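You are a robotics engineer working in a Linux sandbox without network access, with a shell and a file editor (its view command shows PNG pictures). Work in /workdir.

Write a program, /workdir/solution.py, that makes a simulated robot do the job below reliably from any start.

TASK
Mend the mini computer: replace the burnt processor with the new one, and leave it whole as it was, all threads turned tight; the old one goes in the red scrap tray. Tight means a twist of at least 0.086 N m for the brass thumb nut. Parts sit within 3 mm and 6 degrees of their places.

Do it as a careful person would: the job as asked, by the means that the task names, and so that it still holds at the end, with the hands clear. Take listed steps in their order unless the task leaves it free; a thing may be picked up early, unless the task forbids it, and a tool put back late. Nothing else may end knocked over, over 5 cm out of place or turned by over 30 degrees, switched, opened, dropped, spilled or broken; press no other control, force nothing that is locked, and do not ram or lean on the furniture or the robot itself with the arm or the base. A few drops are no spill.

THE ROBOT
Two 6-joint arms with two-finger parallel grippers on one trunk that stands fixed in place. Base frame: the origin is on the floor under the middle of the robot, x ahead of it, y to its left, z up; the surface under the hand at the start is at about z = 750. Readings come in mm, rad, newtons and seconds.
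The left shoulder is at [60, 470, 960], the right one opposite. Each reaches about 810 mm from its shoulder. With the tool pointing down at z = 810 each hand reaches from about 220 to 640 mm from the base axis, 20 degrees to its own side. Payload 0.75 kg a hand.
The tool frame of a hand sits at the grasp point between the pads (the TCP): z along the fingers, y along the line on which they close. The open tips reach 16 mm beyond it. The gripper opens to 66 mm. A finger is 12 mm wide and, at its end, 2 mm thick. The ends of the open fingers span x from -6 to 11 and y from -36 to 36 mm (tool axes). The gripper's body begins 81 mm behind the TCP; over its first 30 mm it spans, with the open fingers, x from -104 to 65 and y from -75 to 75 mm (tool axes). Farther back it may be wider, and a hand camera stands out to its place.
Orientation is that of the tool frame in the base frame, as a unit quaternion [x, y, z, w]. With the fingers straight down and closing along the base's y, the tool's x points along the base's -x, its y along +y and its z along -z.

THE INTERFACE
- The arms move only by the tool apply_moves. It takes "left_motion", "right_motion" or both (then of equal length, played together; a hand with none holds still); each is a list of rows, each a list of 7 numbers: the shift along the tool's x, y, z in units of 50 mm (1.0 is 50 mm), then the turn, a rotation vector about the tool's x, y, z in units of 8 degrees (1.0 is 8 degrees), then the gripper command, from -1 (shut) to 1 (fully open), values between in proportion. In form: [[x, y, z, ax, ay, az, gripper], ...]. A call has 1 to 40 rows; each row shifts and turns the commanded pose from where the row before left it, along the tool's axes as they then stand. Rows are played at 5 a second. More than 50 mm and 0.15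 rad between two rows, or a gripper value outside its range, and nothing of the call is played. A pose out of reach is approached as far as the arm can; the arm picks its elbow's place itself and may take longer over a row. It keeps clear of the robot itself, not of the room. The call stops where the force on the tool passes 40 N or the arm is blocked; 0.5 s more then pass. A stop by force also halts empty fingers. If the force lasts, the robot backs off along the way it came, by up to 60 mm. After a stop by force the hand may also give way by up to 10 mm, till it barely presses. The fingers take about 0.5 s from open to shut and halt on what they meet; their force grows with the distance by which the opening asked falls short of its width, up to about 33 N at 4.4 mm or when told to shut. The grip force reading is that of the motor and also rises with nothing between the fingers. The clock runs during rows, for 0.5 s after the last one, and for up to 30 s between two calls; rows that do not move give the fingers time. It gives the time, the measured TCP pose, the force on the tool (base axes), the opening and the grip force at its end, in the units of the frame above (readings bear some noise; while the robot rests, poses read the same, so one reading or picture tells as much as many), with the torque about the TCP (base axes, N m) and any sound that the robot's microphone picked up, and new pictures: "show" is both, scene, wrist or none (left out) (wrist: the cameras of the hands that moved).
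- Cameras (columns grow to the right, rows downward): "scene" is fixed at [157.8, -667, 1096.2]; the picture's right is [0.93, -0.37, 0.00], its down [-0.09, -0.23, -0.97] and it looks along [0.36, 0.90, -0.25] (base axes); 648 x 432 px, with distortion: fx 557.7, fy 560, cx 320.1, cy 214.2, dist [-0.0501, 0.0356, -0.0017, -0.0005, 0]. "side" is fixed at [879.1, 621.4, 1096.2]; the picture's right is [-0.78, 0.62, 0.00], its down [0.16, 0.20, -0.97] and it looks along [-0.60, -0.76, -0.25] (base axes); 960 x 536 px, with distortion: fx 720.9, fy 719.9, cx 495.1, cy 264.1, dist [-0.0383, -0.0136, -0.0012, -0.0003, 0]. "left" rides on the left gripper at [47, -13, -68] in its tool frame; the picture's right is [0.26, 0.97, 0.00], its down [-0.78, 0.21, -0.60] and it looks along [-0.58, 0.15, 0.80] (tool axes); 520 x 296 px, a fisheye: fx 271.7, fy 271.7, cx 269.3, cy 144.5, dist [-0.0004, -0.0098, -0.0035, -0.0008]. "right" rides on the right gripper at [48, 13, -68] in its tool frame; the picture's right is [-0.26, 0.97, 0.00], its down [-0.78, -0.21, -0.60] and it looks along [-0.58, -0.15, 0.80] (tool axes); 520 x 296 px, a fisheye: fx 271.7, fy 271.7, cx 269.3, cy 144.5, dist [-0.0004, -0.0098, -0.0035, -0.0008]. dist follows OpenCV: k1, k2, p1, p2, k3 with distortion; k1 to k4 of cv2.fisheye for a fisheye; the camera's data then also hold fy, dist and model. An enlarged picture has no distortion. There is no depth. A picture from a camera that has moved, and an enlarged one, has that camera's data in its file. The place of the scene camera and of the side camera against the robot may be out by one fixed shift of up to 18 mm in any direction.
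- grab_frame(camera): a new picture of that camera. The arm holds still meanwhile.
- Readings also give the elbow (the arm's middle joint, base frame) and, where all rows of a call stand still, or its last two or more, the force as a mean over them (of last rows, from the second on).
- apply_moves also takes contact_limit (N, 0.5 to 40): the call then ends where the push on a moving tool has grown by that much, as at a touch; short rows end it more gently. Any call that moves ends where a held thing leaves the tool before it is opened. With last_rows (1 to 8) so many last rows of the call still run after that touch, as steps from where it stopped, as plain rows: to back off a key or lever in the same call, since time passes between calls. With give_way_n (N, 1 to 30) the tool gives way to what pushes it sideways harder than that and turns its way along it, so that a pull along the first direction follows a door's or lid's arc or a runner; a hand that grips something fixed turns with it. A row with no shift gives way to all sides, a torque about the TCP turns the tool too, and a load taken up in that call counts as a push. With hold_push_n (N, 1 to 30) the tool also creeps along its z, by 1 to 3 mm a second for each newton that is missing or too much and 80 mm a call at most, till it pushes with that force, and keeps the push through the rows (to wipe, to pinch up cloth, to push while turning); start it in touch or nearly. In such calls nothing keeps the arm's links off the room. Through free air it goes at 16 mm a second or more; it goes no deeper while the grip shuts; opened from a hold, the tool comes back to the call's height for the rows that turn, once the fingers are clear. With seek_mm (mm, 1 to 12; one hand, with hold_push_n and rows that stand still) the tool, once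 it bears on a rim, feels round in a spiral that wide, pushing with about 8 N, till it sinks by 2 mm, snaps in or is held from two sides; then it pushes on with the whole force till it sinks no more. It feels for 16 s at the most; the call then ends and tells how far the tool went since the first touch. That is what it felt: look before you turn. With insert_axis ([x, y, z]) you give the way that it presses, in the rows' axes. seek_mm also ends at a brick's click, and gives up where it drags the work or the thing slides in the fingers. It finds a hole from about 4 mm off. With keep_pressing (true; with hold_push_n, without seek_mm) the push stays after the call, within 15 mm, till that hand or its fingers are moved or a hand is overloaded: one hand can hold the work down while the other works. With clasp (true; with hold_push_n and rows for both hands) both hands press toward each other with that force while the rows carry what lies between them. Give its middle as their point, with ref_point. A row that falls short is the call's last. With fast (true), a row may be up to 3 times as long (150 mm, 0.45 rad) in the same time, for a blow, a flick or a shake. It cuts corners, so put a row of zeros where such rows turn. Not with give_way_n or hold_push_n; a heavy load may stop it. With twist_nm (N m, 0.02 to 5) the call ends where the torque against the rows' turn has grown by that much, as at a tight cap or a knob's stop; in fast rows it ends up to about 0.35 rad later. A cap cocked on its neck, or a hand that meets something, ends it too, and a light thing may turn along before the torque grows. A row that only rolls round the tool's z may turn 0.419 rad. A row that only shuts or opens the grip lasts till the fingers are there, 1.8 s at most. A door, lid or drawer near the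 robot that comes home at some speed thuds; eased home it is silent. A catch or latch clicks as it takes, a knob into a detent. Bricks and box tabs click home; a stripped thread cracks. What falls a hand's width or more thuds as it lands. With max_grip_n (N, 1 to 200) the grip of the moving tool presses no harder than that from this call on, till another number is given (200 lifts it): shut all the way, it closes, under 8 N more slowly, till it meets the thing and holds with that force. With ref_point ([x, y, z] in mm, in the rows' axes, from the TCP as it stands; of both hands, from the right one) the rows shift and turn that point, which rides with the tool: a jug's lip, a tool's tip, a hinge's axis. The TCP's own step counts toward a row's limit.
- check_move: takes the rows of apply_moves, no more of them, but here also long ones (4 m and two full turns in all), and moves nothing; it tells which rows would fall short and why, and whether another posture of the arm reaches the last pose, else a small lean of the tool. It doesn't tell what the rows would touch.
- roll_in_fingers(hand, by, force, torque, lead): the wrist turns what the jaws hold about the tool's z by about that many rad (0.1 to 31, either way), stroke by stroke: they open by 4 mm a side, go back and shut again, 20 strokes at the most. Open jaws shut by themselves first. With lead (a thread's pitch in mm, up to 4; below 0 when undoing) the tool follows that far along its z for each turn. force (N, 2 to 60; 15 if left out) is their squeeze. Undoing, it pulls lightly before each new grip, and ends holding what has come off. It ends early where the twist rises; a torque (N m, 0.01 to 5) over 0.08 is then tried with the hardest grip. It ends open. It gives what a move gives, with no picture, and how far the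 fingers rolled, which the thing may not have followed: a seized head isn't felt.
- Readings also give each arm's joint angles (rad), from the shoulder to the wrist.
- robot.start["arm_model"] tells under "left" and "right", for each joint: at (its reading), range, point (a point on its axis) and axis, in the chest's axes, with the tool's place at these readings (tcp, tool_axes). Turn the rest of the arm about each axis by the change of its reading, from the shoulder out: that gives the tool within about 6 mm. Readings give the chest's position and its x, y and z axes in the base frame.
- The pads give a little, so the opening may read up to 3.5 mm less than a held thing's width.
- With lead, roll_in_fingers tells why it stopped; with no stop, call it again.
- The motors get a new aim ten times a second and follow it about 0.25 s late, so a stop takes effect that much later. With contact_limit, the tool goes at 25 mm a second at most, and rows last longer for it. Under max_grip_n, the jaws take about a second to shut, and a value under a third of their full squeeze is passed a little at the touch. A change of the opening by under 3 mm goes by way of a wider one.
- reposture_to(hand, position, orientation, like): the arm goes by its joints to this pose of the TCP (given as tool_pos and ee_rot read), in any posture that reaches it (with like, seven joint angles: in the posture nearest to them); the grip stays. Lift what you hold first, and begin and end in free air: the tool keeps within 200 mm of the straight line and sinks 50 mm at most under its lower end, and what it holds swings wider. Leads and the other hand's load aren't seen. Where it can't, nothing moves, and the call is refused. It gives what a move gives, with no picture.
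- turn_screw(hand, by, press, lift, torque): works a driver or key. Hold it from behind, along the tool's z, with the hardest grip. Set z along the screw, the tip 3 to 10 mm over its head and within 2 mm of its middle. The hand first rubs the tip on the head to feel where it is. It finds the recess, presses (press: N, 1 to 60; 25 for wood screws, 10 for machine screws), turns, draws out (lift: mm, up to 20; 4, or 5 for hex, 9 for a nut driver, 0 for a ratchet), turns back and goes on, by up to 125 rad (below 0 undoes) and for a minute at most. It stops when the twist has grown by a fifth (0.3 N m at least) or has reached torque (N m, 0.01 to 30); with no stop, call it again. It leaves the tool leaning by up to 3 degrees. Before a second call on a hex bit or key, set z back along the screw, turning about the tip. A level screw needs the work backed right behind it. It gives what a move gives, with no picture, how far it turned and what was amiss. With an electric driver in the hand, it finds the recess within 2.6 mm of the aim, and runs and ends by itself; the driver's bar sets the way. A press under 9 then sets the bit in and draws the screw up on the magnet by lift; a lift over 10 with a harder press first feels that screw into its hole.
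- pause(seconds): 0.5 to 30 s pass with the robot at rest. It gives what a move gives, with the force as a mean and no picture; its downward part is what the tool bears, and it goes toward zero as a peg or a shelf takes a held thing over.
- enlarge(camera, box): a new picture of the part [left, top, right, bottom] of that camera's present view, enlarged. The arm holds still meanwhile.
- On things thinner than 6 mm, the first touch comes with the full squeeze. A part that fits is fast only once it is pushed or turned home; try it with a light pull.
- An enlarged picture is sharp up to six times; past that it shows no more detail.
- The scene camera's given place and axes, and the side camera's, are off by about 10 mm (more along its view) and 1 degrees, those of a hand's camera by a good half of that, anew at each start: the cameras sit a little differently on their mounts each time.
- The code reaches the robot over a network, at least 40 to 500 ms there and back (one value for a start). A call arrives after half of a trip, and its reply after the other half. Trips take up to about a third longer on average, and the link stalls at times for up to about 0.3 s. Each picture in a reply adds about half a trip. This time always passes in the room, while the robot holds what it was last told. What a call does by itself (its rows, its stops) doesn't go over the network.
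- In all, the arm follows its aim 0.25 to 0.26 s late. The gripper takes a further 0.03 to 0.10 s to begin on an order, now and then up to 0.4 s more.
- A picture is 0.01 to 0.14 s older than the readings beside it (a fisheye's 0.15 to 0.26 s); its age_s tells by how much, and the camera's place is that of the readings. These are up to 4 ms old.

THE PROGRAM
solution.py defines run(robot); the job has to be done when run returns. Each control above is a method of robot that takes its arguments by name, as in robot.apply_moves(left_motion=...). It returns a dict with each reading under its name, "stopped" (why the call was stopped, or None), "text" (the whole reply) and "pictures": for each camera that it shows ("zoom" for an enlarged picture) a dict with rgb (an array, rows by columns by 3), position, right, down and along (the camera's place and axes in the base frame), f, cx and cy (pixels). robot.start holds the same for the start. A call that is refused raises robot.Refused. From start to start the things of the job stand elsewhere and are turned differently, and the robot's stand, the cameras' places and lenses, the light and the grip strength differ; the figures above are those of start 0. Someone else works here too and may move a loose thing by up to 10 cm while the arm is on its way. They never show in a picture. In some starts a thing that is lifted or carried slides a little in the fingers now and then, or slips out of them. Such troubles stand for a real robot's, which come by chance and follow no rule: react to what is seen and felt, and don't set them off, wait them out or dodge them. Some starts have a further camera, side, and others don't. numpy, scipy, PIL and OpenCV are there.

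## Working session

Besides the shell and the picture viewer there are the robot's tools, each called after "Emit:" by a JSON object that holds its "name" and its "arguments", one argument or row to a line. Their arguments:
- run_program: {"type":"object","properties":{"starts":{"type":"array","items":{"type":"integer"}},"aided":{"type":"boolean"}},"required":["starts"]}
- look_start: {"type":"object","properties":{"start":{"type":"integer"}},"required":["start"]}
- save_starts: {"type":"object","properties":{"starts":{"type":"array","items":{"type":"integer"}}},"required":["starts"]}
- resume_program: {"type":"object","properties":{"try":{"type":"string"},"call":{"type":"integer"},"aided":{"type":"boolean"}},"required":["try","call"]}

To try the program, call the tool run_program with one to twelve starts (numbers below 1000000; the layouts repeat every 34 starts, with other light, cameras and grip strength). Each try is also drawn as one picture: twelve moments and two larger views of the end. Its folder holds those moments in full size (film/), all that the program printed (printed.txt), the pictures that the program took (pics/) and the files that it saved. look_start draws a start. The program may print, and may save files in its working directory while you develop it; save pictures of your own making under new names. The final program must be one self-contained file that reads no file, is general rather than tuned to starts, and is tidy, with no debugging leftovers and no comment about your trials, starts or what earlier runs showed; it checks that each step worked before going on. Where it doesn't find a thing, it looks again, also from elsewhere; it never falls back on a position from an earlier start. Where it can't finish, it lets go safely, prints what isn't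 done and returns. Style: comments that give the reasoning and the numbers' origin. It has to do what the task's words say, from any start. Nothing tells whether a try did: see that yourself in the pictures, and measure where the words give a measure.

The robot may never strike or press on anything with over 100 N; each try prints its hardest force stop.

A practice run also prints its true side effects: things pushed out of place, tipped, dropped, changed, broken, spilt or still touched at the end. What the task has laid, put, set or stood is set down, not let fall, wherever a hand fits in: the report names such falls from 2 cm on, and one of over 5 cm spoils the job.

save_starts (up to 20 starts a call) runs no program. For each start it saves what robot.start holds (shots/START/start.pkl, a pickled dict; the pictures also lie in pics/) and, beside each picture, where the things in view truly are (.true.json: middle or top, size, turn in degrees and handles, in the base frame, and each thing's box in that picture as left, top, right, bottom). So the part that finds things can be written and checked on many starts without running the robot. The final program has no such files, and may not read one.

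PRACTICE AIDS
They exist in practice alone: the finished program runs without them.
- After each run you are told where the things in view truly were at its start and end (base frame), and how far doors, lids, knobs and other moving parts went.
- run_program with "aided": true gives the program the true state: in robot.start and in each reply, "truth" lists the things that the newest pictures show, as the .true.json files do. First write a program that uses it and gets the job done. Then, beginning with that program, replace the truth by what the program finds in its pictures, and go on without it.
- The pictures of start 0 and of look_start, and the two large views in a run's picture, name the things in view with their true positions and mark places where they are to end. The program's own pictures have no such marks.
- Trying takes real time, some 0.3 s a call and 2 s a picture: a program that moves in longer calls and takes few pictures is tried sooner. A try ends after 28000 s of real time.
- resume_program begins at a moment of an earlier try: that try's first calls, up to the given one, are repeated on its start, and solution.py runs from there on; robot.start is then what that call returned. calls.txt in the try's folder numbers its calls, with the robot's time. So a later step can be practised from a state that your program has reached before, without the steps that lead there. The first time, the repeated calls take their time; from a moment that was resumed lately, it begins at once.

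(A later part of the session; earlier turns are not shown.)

```bash
cd /workdir; cat > /tmp/f.sh <<'EOF'
# f run start a b
awk -v a=$3 -v b=$4 '{if($1=="##"||$1==">")n=$2; else if($1+0>0)n=$1} n+0>=a&&n+0<=b' /workdir/runs/$1_start$2/log.txt | cut -c1-${5:-150}
EOF
chmod +x /tmp/f.sh; for s in 211 212 215; do echo == $s; grep -B9 -m1 "TROUBLE a thumb nut isn't" runs/033_start$s/log.txt | cut -c1-160; done; echo == 204; /tmp/f.sh 033 204 592 604; echo == 208;  grep -B22 -m1 "TROUBLE the heat" runs/033_start208/log.txt | cut -c1-160
```

```text
== 211
 432 fit computer 0.93/495  [-0.2  0.6 -0. ] [-0.  -0.2  0.2] at [450.1 101.5 750.2]@-109 0.2s
 432 fit nut0 0.85/127  [ 0.6 -0.3 -1.4] [-0.3  0.3 -0. ]  SEAT [-0.5  0.1 -0.5] tilt 0.4 yaw 0.0 0.1s
< attempt True
=== step 13 put in a thumb nut call 432 t 642.5
> 432 t642 attempt put_in nut1
 > 432 t642 take L nut1
  433 move [370.2 209.7 799.5]@-40 err [-1.  -0.8  0.3] [ 0.1 -0.1  0.5] F [1.6, -1.8, 5.1]
  434 fit nut1 0.29/142 BAD [-9.   0.6 -0.5] [ 0.4 -0.   0. ]  0.1s
  434 fit nut1 0.27/107 BAD [-3.9 10.1  2.4] [-2.1 -0.6  0. ]  0.1s
  TROUBLE a thumb nut isn't seen where it should be
== 212
  402 fit computer 0.84/533  [0.  1.  0.4] [-0.1 -0.  -0.1] at [393.2  80.2 750.4]@-92 0.3s
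  402 fit clamp bar 0.70/268  [-0.3 -0.9  0.1] [0.8 0.2 0.2]  SEAT [ 0.2 -0.2  0.7] tilt 0.8 yaw 0.2 0.0s
< attempt True
=== step 12 put in a thumb nut call 402 t 632.7
> 402 t633 attempt put_in nut0
 > 402 t633 take L nut0
  403 move [519.9 155.5 799.1]@-35 err [-1.9  1.2 -2.9] [-0.1  0.6  0.3] F [-15.8, 10.5, 2.4]
  404 fit nut0 0.30/143 BAD [ 6.1 -7.8  1. ] [ 0.1 -0.   0. ]  0.1s
  404 fit nut0 0.40/111 BAD [-15.6   5.2  -8.5] [-0.7  4.5 -0. ]  0.1s
  TROUBLE a thumb nut isn't seen where it should be
== 215
  636 grip 0 -> 16.3 32.1 moved [0. 0. 0.]
  ## 637 apply_moves {'twist_nm': 0.13} ['stopped in row 7 (left hand): the held thing left the tool; the commanded pose is now the measured one']
  637 roll 2.70 {'twist_nm': 0.13} -> -0.396 [-0.22, -0.07, 0.08] gap 0.1
  638 grip 28 -> 28.1 0.1 moved [0. 0. 0.]
  639 roll -2.70 {} -> -2.688 [-0.06, 0.12, -0.02] gap 27.9
  640 fit computer 0.53/359 BAD [0.9 2.3 0. ] [ 1.3 -0.2 -0.5] at [404.9 189.9 756.8]@-73 0.2s
  640 fit computer 0.42/377 BAD [ -8.6  -8.5 -10.2] [26.1 -6.3  4.8] at [392.9 196.1 745.4]@-68 0.5s
  640 fit nut0 0.38/100 BAD [-0.8  4.2 -1.1] [-2.8 -1.   0. ]  SEAT [ 4.  -1.1 -0.8] tilt 2.5 yaw 0.0 0.1s
  640 fit nut0 0.90/43  [ 2.4 -9.7  3.4] [ 2.3  0.9 -0. ]  SEAT [-9.   5.   3.5] tilt 3.1 yaw 0.0 0.4s
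  TROUBLE a thumb nut isn't seen where it should be
== 204
  592 fit computer 0.89/188  [-1.   1.5  0.1] [0.3 0.  0. ] at [407.9 122.1 750.7]@-78 0.2s
  593 move [330.3 167.3 794.3]@-78 err [-0.2  0.6  0.8] [ 0.2 -0.1 -0.3] F [0.8, -1.5, 5.0]
  594 fit computer 0.83/142  [0.2 0.5 0.9] [ 0.4 -0.   0. ] at [408.4 122.  751.5]@-78 0.2s
  596 grip 0 -> 2.7 33.0 moved [0.7 0.4 0. ]
  597 move [352.2 151.4 781.2]@-78 err [-9.3  3.7  1.4] [1.2 0.9 0.6] F [-18.5, 16.9, 16.0] gap 2.7
  598 move [373.5 134.  781.5]@-78 err [-9.3  0.9  0.8] [1.1 1.3 1.4] F [-18.5, 15.8, 14.4] gap 2.8
  ## 599 apply_moves {} ['stopped in row 4 (left hand): the force on the tool passed its limit at 40 N (the readings are from after the stop); the com
  599 move [394.8 116.5 781.8]@-78 err [-22.2  11.6   1.1] [1.5 1.3 1.6] F [14.0, -13.9, -4.1] gap 2.8
  TROUBLE the left arm was stopped: stopped in row 4 (left hand): the force on the tool passed its limit at 40 N (the readings are from after the stop
 PRINT Setback: the left arm was stopped: stopped in row 4 (left hand): the force on the tool passed its limit at 40 N (the readings are from after th
 > 599 t820 recover
  601 grip 10.8 -> 10.9 0.7 moved [-4.3  2.2  0. ]
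  602 move [368.5 130.2 802.5]@-77 err [-3.3  5.2  1.9] [0.  0.5 0.3] F [4.7, -4.3, -7.8]
  > 602 t823 refind L computer
   603 move [402.   93.  943.9]@-45 err [-3.2 -1.2 -5.2] [ 0.5  0.9 -1.5] F [-6.8, 7.6, -0.3]
   604 grip 66.0 -> 66.1 0.1 moved [-0.   0.6 -0.6]
== 208
 > 283 t452 insert L heat sink
  284 move [426.1 151.4 819. ]@-79 err [-3.   1.1 -3.2] [ 0.1  0.3 -0. ] F [2.1, -2.0, 4.1] gap 55.2
  285 fit computer 0.96/459  [-0.2  0.1 -0.1] [-0.1  0.2  0. ] at [425.3 154.7 749.8]@-78 0.4s
  285 fit heat sink 0.85/569  [-0.2  0.   0.1] [-0.   0.2  0. ] hand [ -3.4   0.  -22.9] [-0.   0.6  0. ] SEAT [-1.8 -2.9 18.1] tilt 0.4 yaw -0.1 0.2s
  286 move [426.  151.5 808.8]@-78 err [-0.4 -0.5 -1.1] [-0.  0. -0.] F [-11.2, 8.1, 1.7] gap 55.2
  287 fit computer 0.93/451  [0.7 0.1 0. ] [-0.1  0.1 -0. ] at [425.5 154.  749.9]@-78 0.4s
  287 fit heat sink 0.83/570  [ 0.1 -0.  -0.1] [-0.1 -0.1  0. ] hand [ -3.3  -0.  -23. ] [-0.1  0.5  0. ] SEAT [-0.2 -0.7  9.8] tilt 0.0 yaw -0.0 0.2s
  288 move [426.3 150.9 800.9]@-78 err [2.1 0.2 0.3] [-0.1 -0.  -0. ] F [-10.4, 8.8, 1.7] gap 55.2
  289 fit computer 0.93/426  [-0.6  0.7  0.3] [-0.1  0.   0. ] at [426.1 154.7 750.1]@-78 0.2s
  289 fit heat sink 0.83/570  [-0.1  0.   0.1] [-0.   0.2  0. ] hand [ -3.4   0.  -22.9] [-0.   0.7  0. ] SEAT [0.7 1.6 3.2] tilt 0.1 yaw -0.0 0.2s
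  290 move [426.7 151.5 795. ]@-78 err [ 1.6 -1.6  5.7] [-0.1 -0.2  0.1] F [1.9, -1.3, 15.8] gap 55.2
  291 fit computer 0.93/425  [ 0.2 -0.4 -0.4] [-0.1  0.1  0. ] at [425.7 154.4 749.7]@-78 0.2s
  291 fit heat sink 0.83/572  [ 0.1  0.  -0.1] [-0.1 -0.1  0. ] hand [ -3.4   0.  -22.9] [-0.1  0.6  0. ] SEAT [1.7 1.6 3.1] tilt 0.3 yaw 0.1 0.2s
  292 move [426.4 151.2 791.6]@-78 err [ 1.5 -1.   8.6] [-0.2 -0.2  0.1] F [-4.2, 4.5, 19.9] gap 55.2
  293 fit computer 0.93/423  [-0.4 -0.3 -0.4] [-0.2  0.2  0. ] at [425.4 154.7 749.2]@-78 0.2s
  293 fit heat sink 0.85/571  [-0.  0.  0.] [-0.1  0.   0. ] hand [ -3.4   0.  -22.9] [-0.1  0.6  0. ] SEAT [1.6 1.6 3. ] tilt 0.3 yaw 0.0 0.2s
  294 move [426.1 151.5 787.2]@-78 err [ 1.6 -1.1 12.7] [-0.4 -0.5  0. ] F [-4.9, 5.6, 23.9] gap 55.2
  295 fit computer 0.93/423  [-0.1 -0.  -0.1] [-0.2  0.3  0. ] at [425.3 154.8 749.1]@-78 0.2s
  295 fit heat sink 0.86/572  [-0. -0.  0.] [-0.1  0.1 -0. ] hand [ -3.4  -0.  -22.9] [-0.1  0.8 -0. ] SEAT [1.6 1.5 2.9] tilt 0.5 yaw 0.0 0.1s
  296 move [426.  151.6 783. ]@-78 err [ 2.1 -1.4 16.9] [-0.6 -0.3 -0.1] F [-16.1, 14.5, 29.6] gap 55.2
  297 fit computer 0.93/423  [0.3 0.5 0.3] [-0.2  0.2 -0.1] at [425.8 154.6 749.4]@-78 0.1s
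  297 fit heat sink 0.83/572  [-0.2 -0.   0.2] [-0.2  0.4 -0. ] hand [ -3.6  -0.  -22.7] [-0.2  1.1 -0. ] SEAT [1.5 1.4 2.8] tilt 0.2 yaw -0.0 0.1s
  TROUBLE the heat sink doesn't go all the way down
```

```bash
cd /workdir; /tmp/f.sh 033 211 434 452 170| grep -v "fit computer"; grep -E "< parking|> .* parking" runs/033_start211/log.txt; echo; /tmp/f.sh 033 212 404 422 170 | grep -v "fit computer"; grep -E "< parking|> .* parking" runs/033_start212/log.txt; echo; grep -B4 -A28 -m1 "PRINT Setback: a thumb" runs/033_start215/log.txt | grep -v "fit computer" | cut -c1-170;  grep -E "< parking|> .* parking" runs/033_start215/log.txt | head -14
```

```text
  434 fit nut1 0.29/142 BAD [-9.   0.6 -0.5] [ 0.4 -0.   0. ]  0.1s
  434 fit nut1 0.27/107 BAD [-3.9 10.1  2.4] [-2.1 -0.6  0. ]  0.1s
  TROUBLE a thumb nut isn't seen where it should be
 PRINT Setback: a thumb nut isn't seen where it should be.
 > 434 t647 recover nut1
  436 move [368.7 208.2 819.8]@-39 err [-0.1 -1.1  1.4] [-0.2 -0.5 -0.3] F [0.9, 0.1, -7.6]
  > 436 t650 refind L computer
   437 move [399.8 118.7 929.5]@-43 err [-1.5 -3.3 -2.1] [0.4 0.3 0.7] F [-11.3, 10.9, -2.4]
   438 grip 66.0 -> 65.6 0.1 moved [ 0.1 -0.1  0.6]
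  > 439 t652 refind L nut1
   440 move [350.7 212.9 829.2]@-40 err [-3.2  2.8 -0. ] [ 0.1  0.2 -0. ] F [1.3, -2.4, 3.9]
   441 fit nut1 0.34/142 BAD [-8.2  0.9 -0.9] [ 0.7 -0.1  0. ]  0.1s
   441 fit nut1 0.46/144 BAD [-11.4 -10.9 -13.6] [ 6.6 -3.3  0. ]  0.1s
   442 move [352.4 201.5 829.2]@-6 err [-0.  -0.2  0.3] [-0.  -0.1  0.1] F [-5.0, 4.7, 2.1]
   443 fit nut1 0.36/143 BAD [ -8.1 -10.2  -4.4] [-0.3 -0.3 -0. ]  0.1s
   443 fit nut1 0.44/143 BAD [ -9.7 -12.3  -9.4] [-4. -3. -0.]  0.1s
   > 443 t658 seek L nut1
    444 move [372.9 289.3 916.1]@-110 err [-2.7 -0.5  3.9] [-0.7 -0.9  0.2] F [11.2, -6.0, -1.9]
    446 move [333.8 208.4 932.3]@-40 err [ 2.5 -1.9 -3.8] [0.4 0.4 0.1] F [-8.5, 7.9, -0.9]
    448 move [316.7 150.9 916.1]@30 err [ 2.3 -1.2  2.1] [ 0.2 -0.4  0.1] F [9.0, -12.2, -0.5]
    > 449 t670 examine L nut1
     450 move [390.1 227.5 826.9]@48 err [-3.7  2.8 -2.2] [-0.1  0.3  0. ] F [2.3, -1.5, 4.7]
     452 move [372.7 259.8 826.9]@-32 err [ 1.9 -2.2  4.5] [-0.3 -0.8  0.3] F [6.1, -5.5, -5.3]
  > 53 t75 set_down L fan bracket parking
   > 53 t75 parking L fan bracket
   < parking [432. 396. 750.]@9
  > 127 t195 set_down L nut0 parking
   > 127 t195 parking L nut0
   < parking [408. 260. 750.]@149
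  > 201 t315 set_down L nut1 parking
   > 201 t315 parking L nut1
   < parking [368. 212. 750.]@160
  > 217 t339 set_down L clamp bar parking
   > 217 t339 parking L clamp bar
   < parking [392. 316. 750.]@15
  > 234 t366 set_down L heat sink parking
   > 234 t366 parking L heat sink
   < parking [560. 220. 750.]@-27
  > 255 t395 set_down L burnt processor parking
   > 255 t395 parking L burnt processor
   < parking [552. 348. 750.]@-14

  404 fit nut0 0.30/143 BAD [ 6.1 -7.8  1. ] [ 0.1 -0.   0. ]  0.1s
  404 fit nut0 0.40/111 BAD [-15.6   5.2  -8.5] [-0.7  4.5 -0. ]  0.1s
  TROUBLE a thumb nut isn't seen where it should be
 PRINT Setback: a thumb nut isn't seen where it should be.
 > 404 t637 recover nut0
  406 move [518.5 156.7 816.3]@-34 err [-0.2 -0.9 -1. ] [-0.1  0.1  0.4] F [0.2, 0.3, -6.4]
  > 406 t640 refind L computer
   407 move [347.2 104.5 921.8]@-49 err [ 4.3 -0.7 10.3] [-0.2 -0.9  0. ] F [10.5, -12.7, -2.0]
   408 grip 66.0 -> 65.8 0.1 moved [-0.2  0.2 -0.3]
  > 409 t644 refind L nut0
   410 move [502.6 157.2 821.6]@-34 err [-4.8  1.8 -7.2] [0.5 1.5 0.2] F [-15.1, 8.4, 1.9]
   411 fit nut0 0.36/144 BAD [-10.4  -7.   -0.4] [0.5 0.2 0. ]  0.1s
   411 fit nut0 0.43/142 BAD [ -5.7 -14.9 -26.1] [3.9 1.2 0. ]  0.1s
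   412 move [504.6 147.3 821.6]@-0 err [-2.4  1.1 -1.6] [ 0.2  0.3 -0.2] F [-14.4, 9.6, 1.6]
   413 fit nut0 0.34/143 BAD [-5.6  7.1  0.7] [ 0.2  0.3 -0. ]  0.1s
   413 fit nut0 0.39/143 BAD [-11.   19.2 -16.9] [ 3.1  2.  -0. ]  0.1s
   > 413 t650 seek L nut0
    414 move [517.4 233.4 908.3]@-104 err [-1.8 -0.   0.4] [-0.2 -0.   0.1] F [13.2, -6.4, -3.2]
    416 move [483.8 154.  924.8]@-34 err [ 1.4  0.1 -1.5] [-0.1 -0.4  0.3] F [-19.9, 14.4, -3.5]
    418 move [471.   94.4 908.3]@36 err [ 3.7 -1.7  0.2] [-0.4 -0.4 -0. ] F [19.8, -19.3, 1.6]
    > 419 t663 examine L nut0
     420 move [527.2  70.6 819.6]@42 err [1.2 0.8 1.1] [-0.  -0.5  0.5] F [-17.7, 17.0, 2.0]
     422 move [520.   97.7 819.5]@-38 err [-1.5 -1.7 -1.7] [-0.1  0.  -0.1] F [20.2, -16.7, -3.7]
  > 40 t61 parking L chip rest [405.4  83.1 750. ]@-88
  < parking [408. 236. 750.]@-34
  > 84 t132 set_down L fan bracket parking
   > 84 t132 parking L fan bracket
   < parking [448.  356.  750.3]@-16
  > 163 t270 set_down L nut0 parking
   > 163 t270 parking L nut0
   < parking [520.  156.  750.3]@146
  > 260 t434 set_down L nut1 parking
   > 260 t434 parking L nut1
   < parking [496.  220.  750.3]@150
  > 278 t461 set_down L clamp bar parking
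   > 278 t461 parking L clamp bar
   < parking [520.  260.  750.3]@-25
  > 294 t485 set_down L heat sink parking
   > 294 t485 parking L heat sink
   < parking [416.  468.  750.3]@-0
  > 315 t517 set_down L burnt processor parking
   > 315 t517 parking L burnt processor
   < parking [368.  292.  750.3]@-30
  > 437 t698 set_down L nut0 parking
   > 437 t698 parking L nut0
   < parking [520.  156.  750.3]@146

 393 fit nut0 0.36/67 BAD [-1.2 -1.5 -2.5] [-0.  -0.1 -0. ]  SEAT [-0.1  1.9 -2.2] tilt 0.1 yaw 0.0 0.1s
 393 fit nut0 0.49/108 BAD [ 5.5 -3.4  0.9] [ 3.  -4.1  0. ]  SEAT [-5.7 -2.2  1.2] tilt 4.2 yaw 0.0 0.1s
 PRINT Setback: a thumb nut isn't seen where it should be.
 > 393 t588 recover nut0
  395 move [417.9 141.6 843.4]@169 err [-18.3 -18.4   1.6] [-0.6  0.4 -3. ] F [3.1, -4.4, -7.0]
  > 395 t591 refind L computer
   396 move [351.6 100.9 930.9]@-49 err [-1.   0.9  1.2] [-0.1 -0.1  0.5] F [-1.4, 0.7, -5.2]
   397 grip 66.0 -> 65.7 0.1 moved [ 0.3 -0.4  2. ]
  > 398 t598 refind L nut0
   399 move [394.5 119.7 882. ]@-45 err [ 1.8  1.3 -2.8] [0.  0.2 0.6] F [0.6, -2.1, 4.4]
   400 fit nut0 0.91/133  [-1.  -0.9 -0.9] [ 0.7  0.3 -0. ]  SEAT [ 0.3  1.4 -0.6] tilt 0.7 yaw 0.0 0.0s
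 401 move [414.6 113.8 850.5]@-48 err [ 0.5  1.5 -1. ] [ 0.4  0.1 -0.1] F [1.3, -2.3, 4.5]
 402 fit nut0 0.83/130  [ 0.1  0.  -0.1] [ 1.2  0.2 -0. ]  SEAT [ 0.2  1.3 -0.7] tilt 1.2 yaw 0.0 0.1s
 403 move [415.5 112.8 833.5]@-48 err [-0.8 -0.3 -0.5] [0.  0.1 0. ] F [2.8, -2.3, 3.8]
 404 fit nut0 0.85/131  [ 0.4 -0.1  0.5] [0.5 0.  0. ]  SEAT [-0.1  1.  -0.2] tilt 0.5 yaw 0.0 0.1s
 405 move [414.7 113.4 822.4]@-48 err [1.3 0.5 1.2] [-0.  -0.3  0.3] F [2.2, -1.6, 3.3]
 > 405 t606 screw_down L nut0 1
  406 roll -2.70 {} -> -2.702 [-0.07, -0.12, -0.05] gap 27.9
  407 fit nut0 0.84/134  [-0.2  0.2 -0.1] [-0.4 -0.  -0. ]  SEAT [ 0.3  1.  -0.3] tilt 0.4 yaw 0.0 0.0s
  408 move [414.7 114.8 824.4]@115 err [-0.5  0.5 -0.9] [-0. -0. -0.] F [10.2, -9.5, -5.7]
  409 grip 0 -> 16.3 32.0 moved [-0.5 -0.5  0. ]
  ## 410 apply_moves {'twist_nm': 0.13} ['stopped in row 2 (left hand): the torque grew by the amount asked; the commanded pose is now the measured one']
  410 roll 2.70 {'twist_nm': 0.13} -> -2.601 [-0.06, -0.01, -0.08] gap 16.8
  411 grip 28 -> 28.3 0.1 moved [-0.3 -0.2 -0. ]
 412 roll 2.70 {} -> 2.676 [-0.19, -0.22, -0.05] gap 28.3
  > 50 t69 set_down L fan bracket parking
   > 50 t69 parking L fan bracket
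   < parking [432. 348. 750.]@-18
  > 118 t181 set_down L nut0 parking
   > 118 t181 parking L nut0
   < parking [376. 228. 750.]@143
  > 190 t298 set_down L nut1 parking
   > 190 t298 parking L nut1
   < parking [400. 276. 750.]@150
  > 207 t323 set_down L clamp bar parking
   > 207 t323 parking L clamp bar
   < parking [552. 204. 750.]@-28
  > 224 t346 set_down L heat sink parking
   > 224 t346 parking L heat sink
```

```bash
cd /workdir; /tmp/f.sh 033 211 452 470 170| grep -v "fit computer" | head -14; echo; /tmp/f.sh 033 212 422 450 170 | grep -v "fit computer"; echo; /tmp/f.sh 033 215 384 393; cat dev/mont.py; ls runs/033_start211/*_v.jpg | sed 's/.*\///;s/_v.jpg//' | tr '\n' ' '
```

```text
     452 move [372.7 259.8 826.9]@-32 err [ 1.9 -2.2  4.5] [-0.3 -0.8  0.3] F [6.1, -5.5, -5.3]
     454 move [401.5 282.6 826.9]@-112 err [-0.1 -1.3 -2.2] [-0.2 -0.1 -0.5] F [-10.1, 4.0, 2.0]
    < examine True
 > 455 t685 take L nut1
  456 move [399.3 252.7 800.1]@-36 err [-0.6 -0.5 -1.8] [0.1 0.5 0.3] F [2.3, -0.2, 4.4]
  457 fit nut1 0.85/142  [-0.5 -1.5 -1.1] [-0.1  0.3  0. ]  0.1s
  458 move [403.3 253.7 781.2]@-36 err [ 0.5 -0.6  1.4] [-0.3  0.  -0. ] F [-9.8, 5.3, 1.8]
  459 fit nut1 0.89/142  [-0.8  0.6  0.6] [0.1 0.3 0. ]  0.1s
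  460 move [404.  253.  770.4]@-36 err [ 4.2 -1.   0.5] [-0.4 -0.6  0. ] F [-4.7, 2.3, 4.6]
  461 move [402.7 253.2 770.2]@-36 err [0.5 0.9 0.1] [0. 0. 0.] F [10.2, -5.1, -7.7]
  462 grip 0 -> 16.9 31.2 moved [-0.9  0.2 -0.4]
  463 move [402.4 254.3 782. ]@-36 err [ 0.1 -0.7  0.8] [ 0.2  0.1 -0. ] F [-0.4, 0.3, -8.0] gap 16.9
  464 fit nut1 0.81/98  [1.4 0.1 0.7] [-0.2 -0.5 -0. ] hand [  0.2  -0.1 -19.1] [  -0.6    0.3 -180. ] 0.1s
 > 464 t697 insert L nut1

     422 move [520.   97.7 819.5]@-38 err [-1.5 -1.7 -1.7] [-0.1  0.  -0.1] F [20.2, -16.7, -3.7]
     424 move [543.8 117.7 818.2]@-118 err [-0.7 -1.2  0.4] [-0.4  0.   0. ] F [-3.3, 2.6, 2.2]
    < examine True
 > 425 t678 park L nut0
  > 425 t678 take L nut0
   > 425 t678 any_grip L nut0
   < any_grip ([-0.3  0.1 21. ]@170,27.50,17.50)
   426 move [535.5  95.3 820.4]@-43 err [ 1.6 -1.5 -1.5] [ 0.1 -0.2 -0.3] F [7.4, -4.7, -4.8]
   427 fit nut0 0.81/142  [-0.6  0.4 -2.2] [-0.2  0.3 -0. ]  0.1s
   428 move [541.7  90.5 787. ]@-43 err [ 1.  -0.7  3.3] [-0.1 -0.3  0. ] F [-16.7, 13.0, 3.0]
   429 move [541.7  90.5 787. ]@-43 err [-0.8  1.9 -3.1] [-0.   0.4  0.1] F [2.7, -3.3, 4.1]
   430 move [541.7  90.5 787. ]@-43 err [ 0.7 -1.8  4.3] [ 0.2 -0.3  0.1] F [-1.4, -0.4, -6.0]
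   431 move [541.7  90.5 787. ]@-43 err [-3.1  1.5 -6.3] [ 0.1  0.3 -0. ] F [8.5, -6.3, 2.1]
   432 move [541.7  90.5 787. ]@-43 err [-0.3  0.3 -1. ] [ 0.2 -0.  -0.1] F [-8.8, 6.9, 1.6]
   433 fit nut0 0.91/142  [-0.1  0.2  1.5] [-0.   0.1  0. ]  0.1s
   434 move [545.   87.5 770.7]@-43 err [-1.  -0.5 -0.2] [ 0.1  0.1 -0.2] F [-17.5, 12.3, 4.2]
   435 grip 0 -> 16.6 33.2 moved [ 1.5 -0.2 -0.2]
   436 move [545.4  86.7 782.3]@-43 err [ 1.3 -1.2  2.1] [-0. -0. -0.] F [0.1, -0.3, -7.4] gap 16.6
   437 fit nut0 0.95/94  [0.4 0.  0.5] [ 0.1 -0.4 -0. ] hand [ -6.1  -0.  -18.9] [ -21.6   -0.1 -178.7] 0.1s
  > 437 t698 set_down L nut0 parking
   > 437 t698 parking L nut0
   < parking [520.  156.  750.3]@146
   438 move [521.2 155.2 796.1]@-34 err [ 1.8 -2.6  3.5] [-0.2 -0.1 -0.1] F [16.3, -11.3, -4.8] gap 16.6
   439 fit nut0 0.93/94  [-0.2 -0.  -0.1] [ 0.   0.1 -0. ] hand [ -6.    0.  -19.1] [ -21.4   -0.  -178.7] 0.1s
   440 move [521.1 155.3 775.2]@-34 err [-2.2  0.3 -2.3] [0.  0.3 0. ] F [1.4, -0.7, 4.0] gap 16.6
   > 442 t705 let_go L nut0 None
    443 grip 28 -> 27.9 0.1 moved [0.3 0.5 0. ]
    444 move [516.8 157.7 791.5]@-34 err [0.6 0.4 2.1] [-0.2  0.2 -0. ] F [12.7, -8.7, -6.0]
    445 fit nut0 0.91/144  [-0.5  0.2 -1.3] [-0.1  0.1 -0. ]  0.1s
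 > 445 t709 take L nut0
  446 move [520.4 154.1 798.4]@-34 err [-2.2 -0.  -3.2] [0.2 0.2 0.1] F [-16.3, 11.7, 1.7]
  447 fit nut0 0.79/142  [-0.7 -0.6 -0.6] [ 0.4  0.5 -0. ]  0.1s
  448 move [521.3 154.6 779.8]@-34 err [ 0.  -1.  -1.3] [-0.   0.1  0.1] F [-1.5, 0.8, 3.6]
  449 fit nut0 0.79/141  [ 0.3 -0.1  0.9] [0.5 0.3 0. ]  0.1s
  450 move [521.3 154.7 769.3]@-34 err [ 0.1 -1.1  1.1] [-0.2 -0.3 -0. ] F [1.3, -1.1, 4.6]

  384 roll 2.70 {'twist_nm': 0.13} -> 2.674 [-0.09, -0.25, 0.15] gap 16.5
  385 grip 28 -> 28.3 0.1 moved [0.2 0.3 0.3]
  386 roll -2.70 {} -> -2.693 [0.12, 0.01, -0.08] gap 28.3
  387 fit computer 0.82/391  [-1.6 -2.  -1.2] [-0.2 -0.   1.8] at [400.8  83.5 749.9]@-93 0.2s
  387 fit nut0 0.78/129  [0.7 0.7 0.2] [-0.7  0.6  0. ]  SEAT [0.3 0.  0.3] tilt 0.9 yaw 0.0 0.1s
  388 move [403.4 129.2 823.7]@115 err [-0.6 -0.8 -0.9] [ 0.1 -0.1  0. ] F [-9.7, 9.0, 0.8]
  389 grip 0 -> 16.8 32.0 moved [1.  0.4 0.6]
  ## 390 apply_moves {'twist_nm': 0.13} ['stopped in row 4 (left hand): the torque grew by the amount asked; the commanded pose is now the measured on
  390 roll 2.70 {'twist_nm': 0.13} -> -1.663 [-0.02, 0.23, -0.01] gap 13.7
  391 grip 28 -> 28.0 0.0 moved [ 0.1  0.1 -0. ]
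 392 roll 2.70 {} -> 2.677 [0.02, 0.09, 0.24] gap 26.9
 393 fit computer 0.38/329 BAD [ 1.1  9.3 -0.5] [ 1.2 -1.6 -3.3] at [410.1  81.9 749.4]@-96 0.1s
 393 fit computer 0.34/482 BAD [ 14.6  -8.3 -11.5] [ 0.2 -7.6 -7.1] at [391.7  69.4 738.4]@-100 0.7s
 393 fit nut0 0.36/67 BAD [-1.2 -1.5 -2.5] [-0.  -0.1 -0. ]  SEAT [-0.1  1.9 -2.2] tilt 0.1 yaw 0.0 0.1s
 393 fit nut0 0.49/108 BAD [ 5.5 -3.4  0.9] [ 3.  -4.1  0. ]  SEAT [-5.7 -2.2  1.2] tilt 4.2 yaw 0.0 0.1s
 PRINT Setback: a thumb nut isn't seen where it should be.
 > 393 t588 recover nut0
import sys
from PIL import Image
def mont(files,out,cols=2,scale=1):
    ims=[Image.open(f).convert('RGB') if isinstance(f,str) else Image.fromarray(f) for f in files]
    ims=[i.resize((int(i.width*scale),int(i.height*scale)),Image.LANCZOS) for i in ims]
    w=max(i.width for i in ims); rows=[ims[k:k+cols] for k in range(0,len(ims),cols)]
    H=[max(i.height for i in r) for r in rows]
    M=Image.new('RGB',(w*cols,sum(H))); y=0
    for r,h in zip(rows,H):
        for k,i in enumerate(r): M.paste(i,(k*w,y))
        y+=h
    M.save(out)
if __name__=='__main__':
    mont(sys.argv[3:],'/tmp/m.png',int(sys.argv[1]),float(sys.argv[2]))
007 008 010 012 014 016 018 020 021 023 025 027 029 031 032 034 036 043 045 049 053 055 060 062 066 073 080 086 091 098 103 110 115 119 126 129 135 137 144 147 156 162 168 175 181 187 194 200 203 209 211 213 217 219 224 226 230 234 236 242 244 246 251 255 257 263 266 268 270 272 277 279 283 285 288 291 293 297 301 303 305 307 310 312 314 318 320 324 326 328 331 333 336 340 342 348 350 352 357 359 361 364 373 380 386 391 398 406 412 419 425 432 434 439 441 443 445 447 449 451 453 455 457 459 464 466 471 477 482 484 487 489 491 493 496 503 512 517 522 528 534 541 548 557 559 562 565 572 580 582 584 590 592 600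 602 604 606 609 611 614 622 624 626 630 632 637 641 643 645 647 649 651 654 658 660 662 668 
```

```bash
cd /workdir; /tmp/f.sh 033 204 585 625 170 | head -70; cd runs/033_start204; python ../../dev/mont.py 3 0.6 $(ls *_v.jpg | awk -F_ '$1>=590&&$1<=622')
```

```text
  585 fit computer 0.96/149  [-0.1 -0.5 -0.8] [ 0.   0.1 -0.1] at [406.2 121.  750.3]@-78 0.3s
  585 fit fan bracket 0.84/246  [ 0.  -0.1 -0.1] [-0.1 -0.1  0.3] hand [ -8.   -0.1 -22.6] [-0.1  0.2  0.3] SEAT [-0.5  0.   1.7] tilt 0.1 yaw 0.0 0.1s
  ## 586 apply_moves {} ['heard: snap']
  586 move [407.7 113.2 826.9]@-79 err [ 0.7 -0.3  3.2] [-0.1 -0.1  0. ] F [3.3, -3.0, 12.3] gap 56.1
  587 fit computer 0.96/149  [0.4 0.6 0.3] [ 0. -0.  0.] at [406.8 120.7 750.5]@-78 0.2s
  587 fit fan bracket 0.86/246  [-0.  -0.1  0. ] [-0.2  0.1  0.3] hand [ -8.   -0.1 -22.6] [-0.2  0.3  0.3] SEAT [ 0.1  0.  -0. ] tilt 0.1 yaw -0.0 0.1s
 > 587 t805 let_go L fan bracket computer
  588 grip 66 -> 65.9 0.0 moved [-0.8  1.4 -3.7]
  589 move [407.4 114.3 849.5]@-79 err [ 1.3 -0.6  1.6] [ 0.1 -0.1  0.1] F [1.6, -2.6, -7.0]
  590 fit computer 0.97/286  [-0.2 -0.2  0. ] [0.1 0.1 0. ] at [406.6 120.8 750.6]@-78 0.2s
  590 fit fan bracket 0.88/272  [-0.1 -0.   0. ] [-0.1  0.  -0. ]  SEAT [-0.  0.  0.] tilt 0.1 yaw -0.0 0.1s
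< attempt True
=== step 17 slide the computer back call 590 t 808.2
> 590 t808 attempt slide_back
 > 590 t808 slide [490.6  54.8 750.4]@-78
  591 move [329.2 166.  812.6]@-78 err [ 0.1 -2.5  1.3] [-0.1 -0.3 -0. ] F [0.6, -0.6, 4.9]
  592 fit computer 0.89/188  [-1.   1.5  0.1] [0.3 0.  0. ] at [407.9 122.1 750.7]@-78 0.2s
  593 move [330.3 167.3 794.3]@-78 err [-0.2  0.6  0.8] [ 0.2 -0.1 -0.3] F [0.8, -1.5, 5.0]
  594 fit computer 0.83/142  [0.2 0.5 0.9] [ 0.4 -0.   0. ] at [408.4 122.  751.5]@-78 0.2s
  596 grip 0 -> 2.7 33.0 moved [0.7 0.4 0. ]
  597 move [352.2 151.4 781.2]@-78 err [-9.3  3.7  1.4] [1.2 0.9 0.6] F [-18.5, 16.9, 16.0] gap 2.7
  598 move [373.5 134.  781.5]@-78 err [-9.3  0.9  0.8] [1.1 1.3 1.4] F [-18.5, 15.8, 14.4] gap 2.8
  ## 599 apply_moves {} ['stopped in row 4 (left hand): the force on the tool passed its limit at 40 N (the readings are from after the stop); the commanded pose is now t
  599 move [394.8 116.5 781.8]@-78 err [-22.2  11.6   1.1] [1.5 1.3 1.6] F [14.0, -13.9, -4.1] gap 2.8
  TROUBLE the left arm was stopped: stopped in row 4 (left hand): the force on the tool passed its limit at 40 N (the readings are from after the stop); the commanded pos
 PRINT Setback: the left arm was stopped: stopped in row 4 (left hand): the force on the tool passed its limit at 40 N (the readings are from after the stop); the command
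 > 599 t820 recover
  601 grip 10.8 -> 10.9 0.7 moved [-4.3  2.2  0. ]
  602 move [368.5 130.2 802.5]@-77 err [-3.3  5.2  1.9] [0.  0.5 0.3] F [4.7, -4.3, -7.8]
  > 602 t823 refind L computer
   603 move [402.   93.  943.9]@-45 err [-3.2 -1.2 -5.2] [ 0.5  0.9 -1.5] F [-6.8, 7.6, -0.3]
   604 grip 66.0 -> 66.1 0.1 moved [-0.   0.6 -0.6]
   605 fit computer 0.89/1042  [-0.4 -1.1  0.3] [ 0.2 -0.   0.2] at [449.5  84.5 750.7]@-76 0.4s
 > 605 t828 slide [473.5  48.5 750.4]@-76
  606 move [370.6 127.3 812.5]@-76 err [-4.   3.4  1.8] [ 0.3  0.2 -0.4] F [1.6, -1.1, 5.2]
  607 fit computer 0.89/191  [-0.5  1.3  0.3] [ 0.6 -0.1  0.2] at [450.7  85.2 751. ]@-76 0.2s
  608 move [371.4 127.8 794.3]@-76 err [-1.  -1.6 -0.1] [-0.2  0.2 -0.1] F [-6.9, 6.1, 3.9]
  609 move [371.4 127.8 794.3]@-76 err [ 0.4 -1.4  0.8] [-0.1 -0.2 -0.2] F [8.3, -8.8, -6.7]
  610 fit computer 0.84/141  [ 0.1 -0.   0.6] [ 0.6 -0.1 -0. ] at [450.7  85.1 751.6]@-76 0.2s
  612 grip 0 -> 3.0 33.4 moved [0.9 0.3 0. ]
  613 move [385.4 108.4 781.6]@-76 err [-3.1  5.2  0.8] [0.7 0.7 0.9] F [-16.9, 18.7, 12.7] gap 3.0
  614 move [397.9  88.5 782.3]@-76 err [-1.3  6.2  0.5] [0.9 0.8 1.8] F [-15.5, 18.4, 12.6] gap 3.0
  615 grip 14 -> 13.6 0.0 moved [ 2.2 -4.3 -0.2]
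  616 move [398.9  90.4 825.5]@-76 err [-0.9 -1.8 -2. ] [ 0.   0.1 -0.5] F [1.9, -1.8, -7.4]
  617 fit computer 0.88/215  [-1.2  2.1  0.7] [ 0.1 -0.1  0.5] at [476.8  56.  751.1]@-74 0.2s
< attempt True
=== step 18 put the chip rest back call 617 t 842.8
> 617 t843 attempt put_back chip rest
< attempt True
=== step 19 put the burnt processor in the tray call 617 t 842.8
> 617 t843 attempt scrap burnt processor
 > 617 t843 scrap burnt processor
  > 617 t843 any_grip R burnt processor
   TROUBLE the right hand doesn't reach the burnt processor
  > 617 t843 take L burnt processor
   618 move [364.4 281.6 794.6]@-11 err [-0.4 -0.1  0.3] [-0.2  0.1  0.2] F [0.4, -2.0, 4.6]
   619 fit burnt processor 0.90/248  [ 0.3 -0.1  0.2] [-0.1 -0.1  0.1]  0.1s
   620 move [364.7 281.4 776.8]@-11 err [0.1 0.2 0.7] [-0.1 -0.1  0.2] F [0.9, -0.9, 5.0]
   621 fit burnt processor 0.92/248  [0.3 0.5 0. ] [-0.1  0.  -0.1]  0.1s
   624 grip 0 -> 36.3 33.1 moved [ 0.5  2.8 -0.7]
   625 move [367.6 283.4 779. ]@-11 err [ 2.6 -2.8  3.6] [-0.4 -0.2 -0.1] F [1.1, -0.2, -8.7] gap 36.3
```

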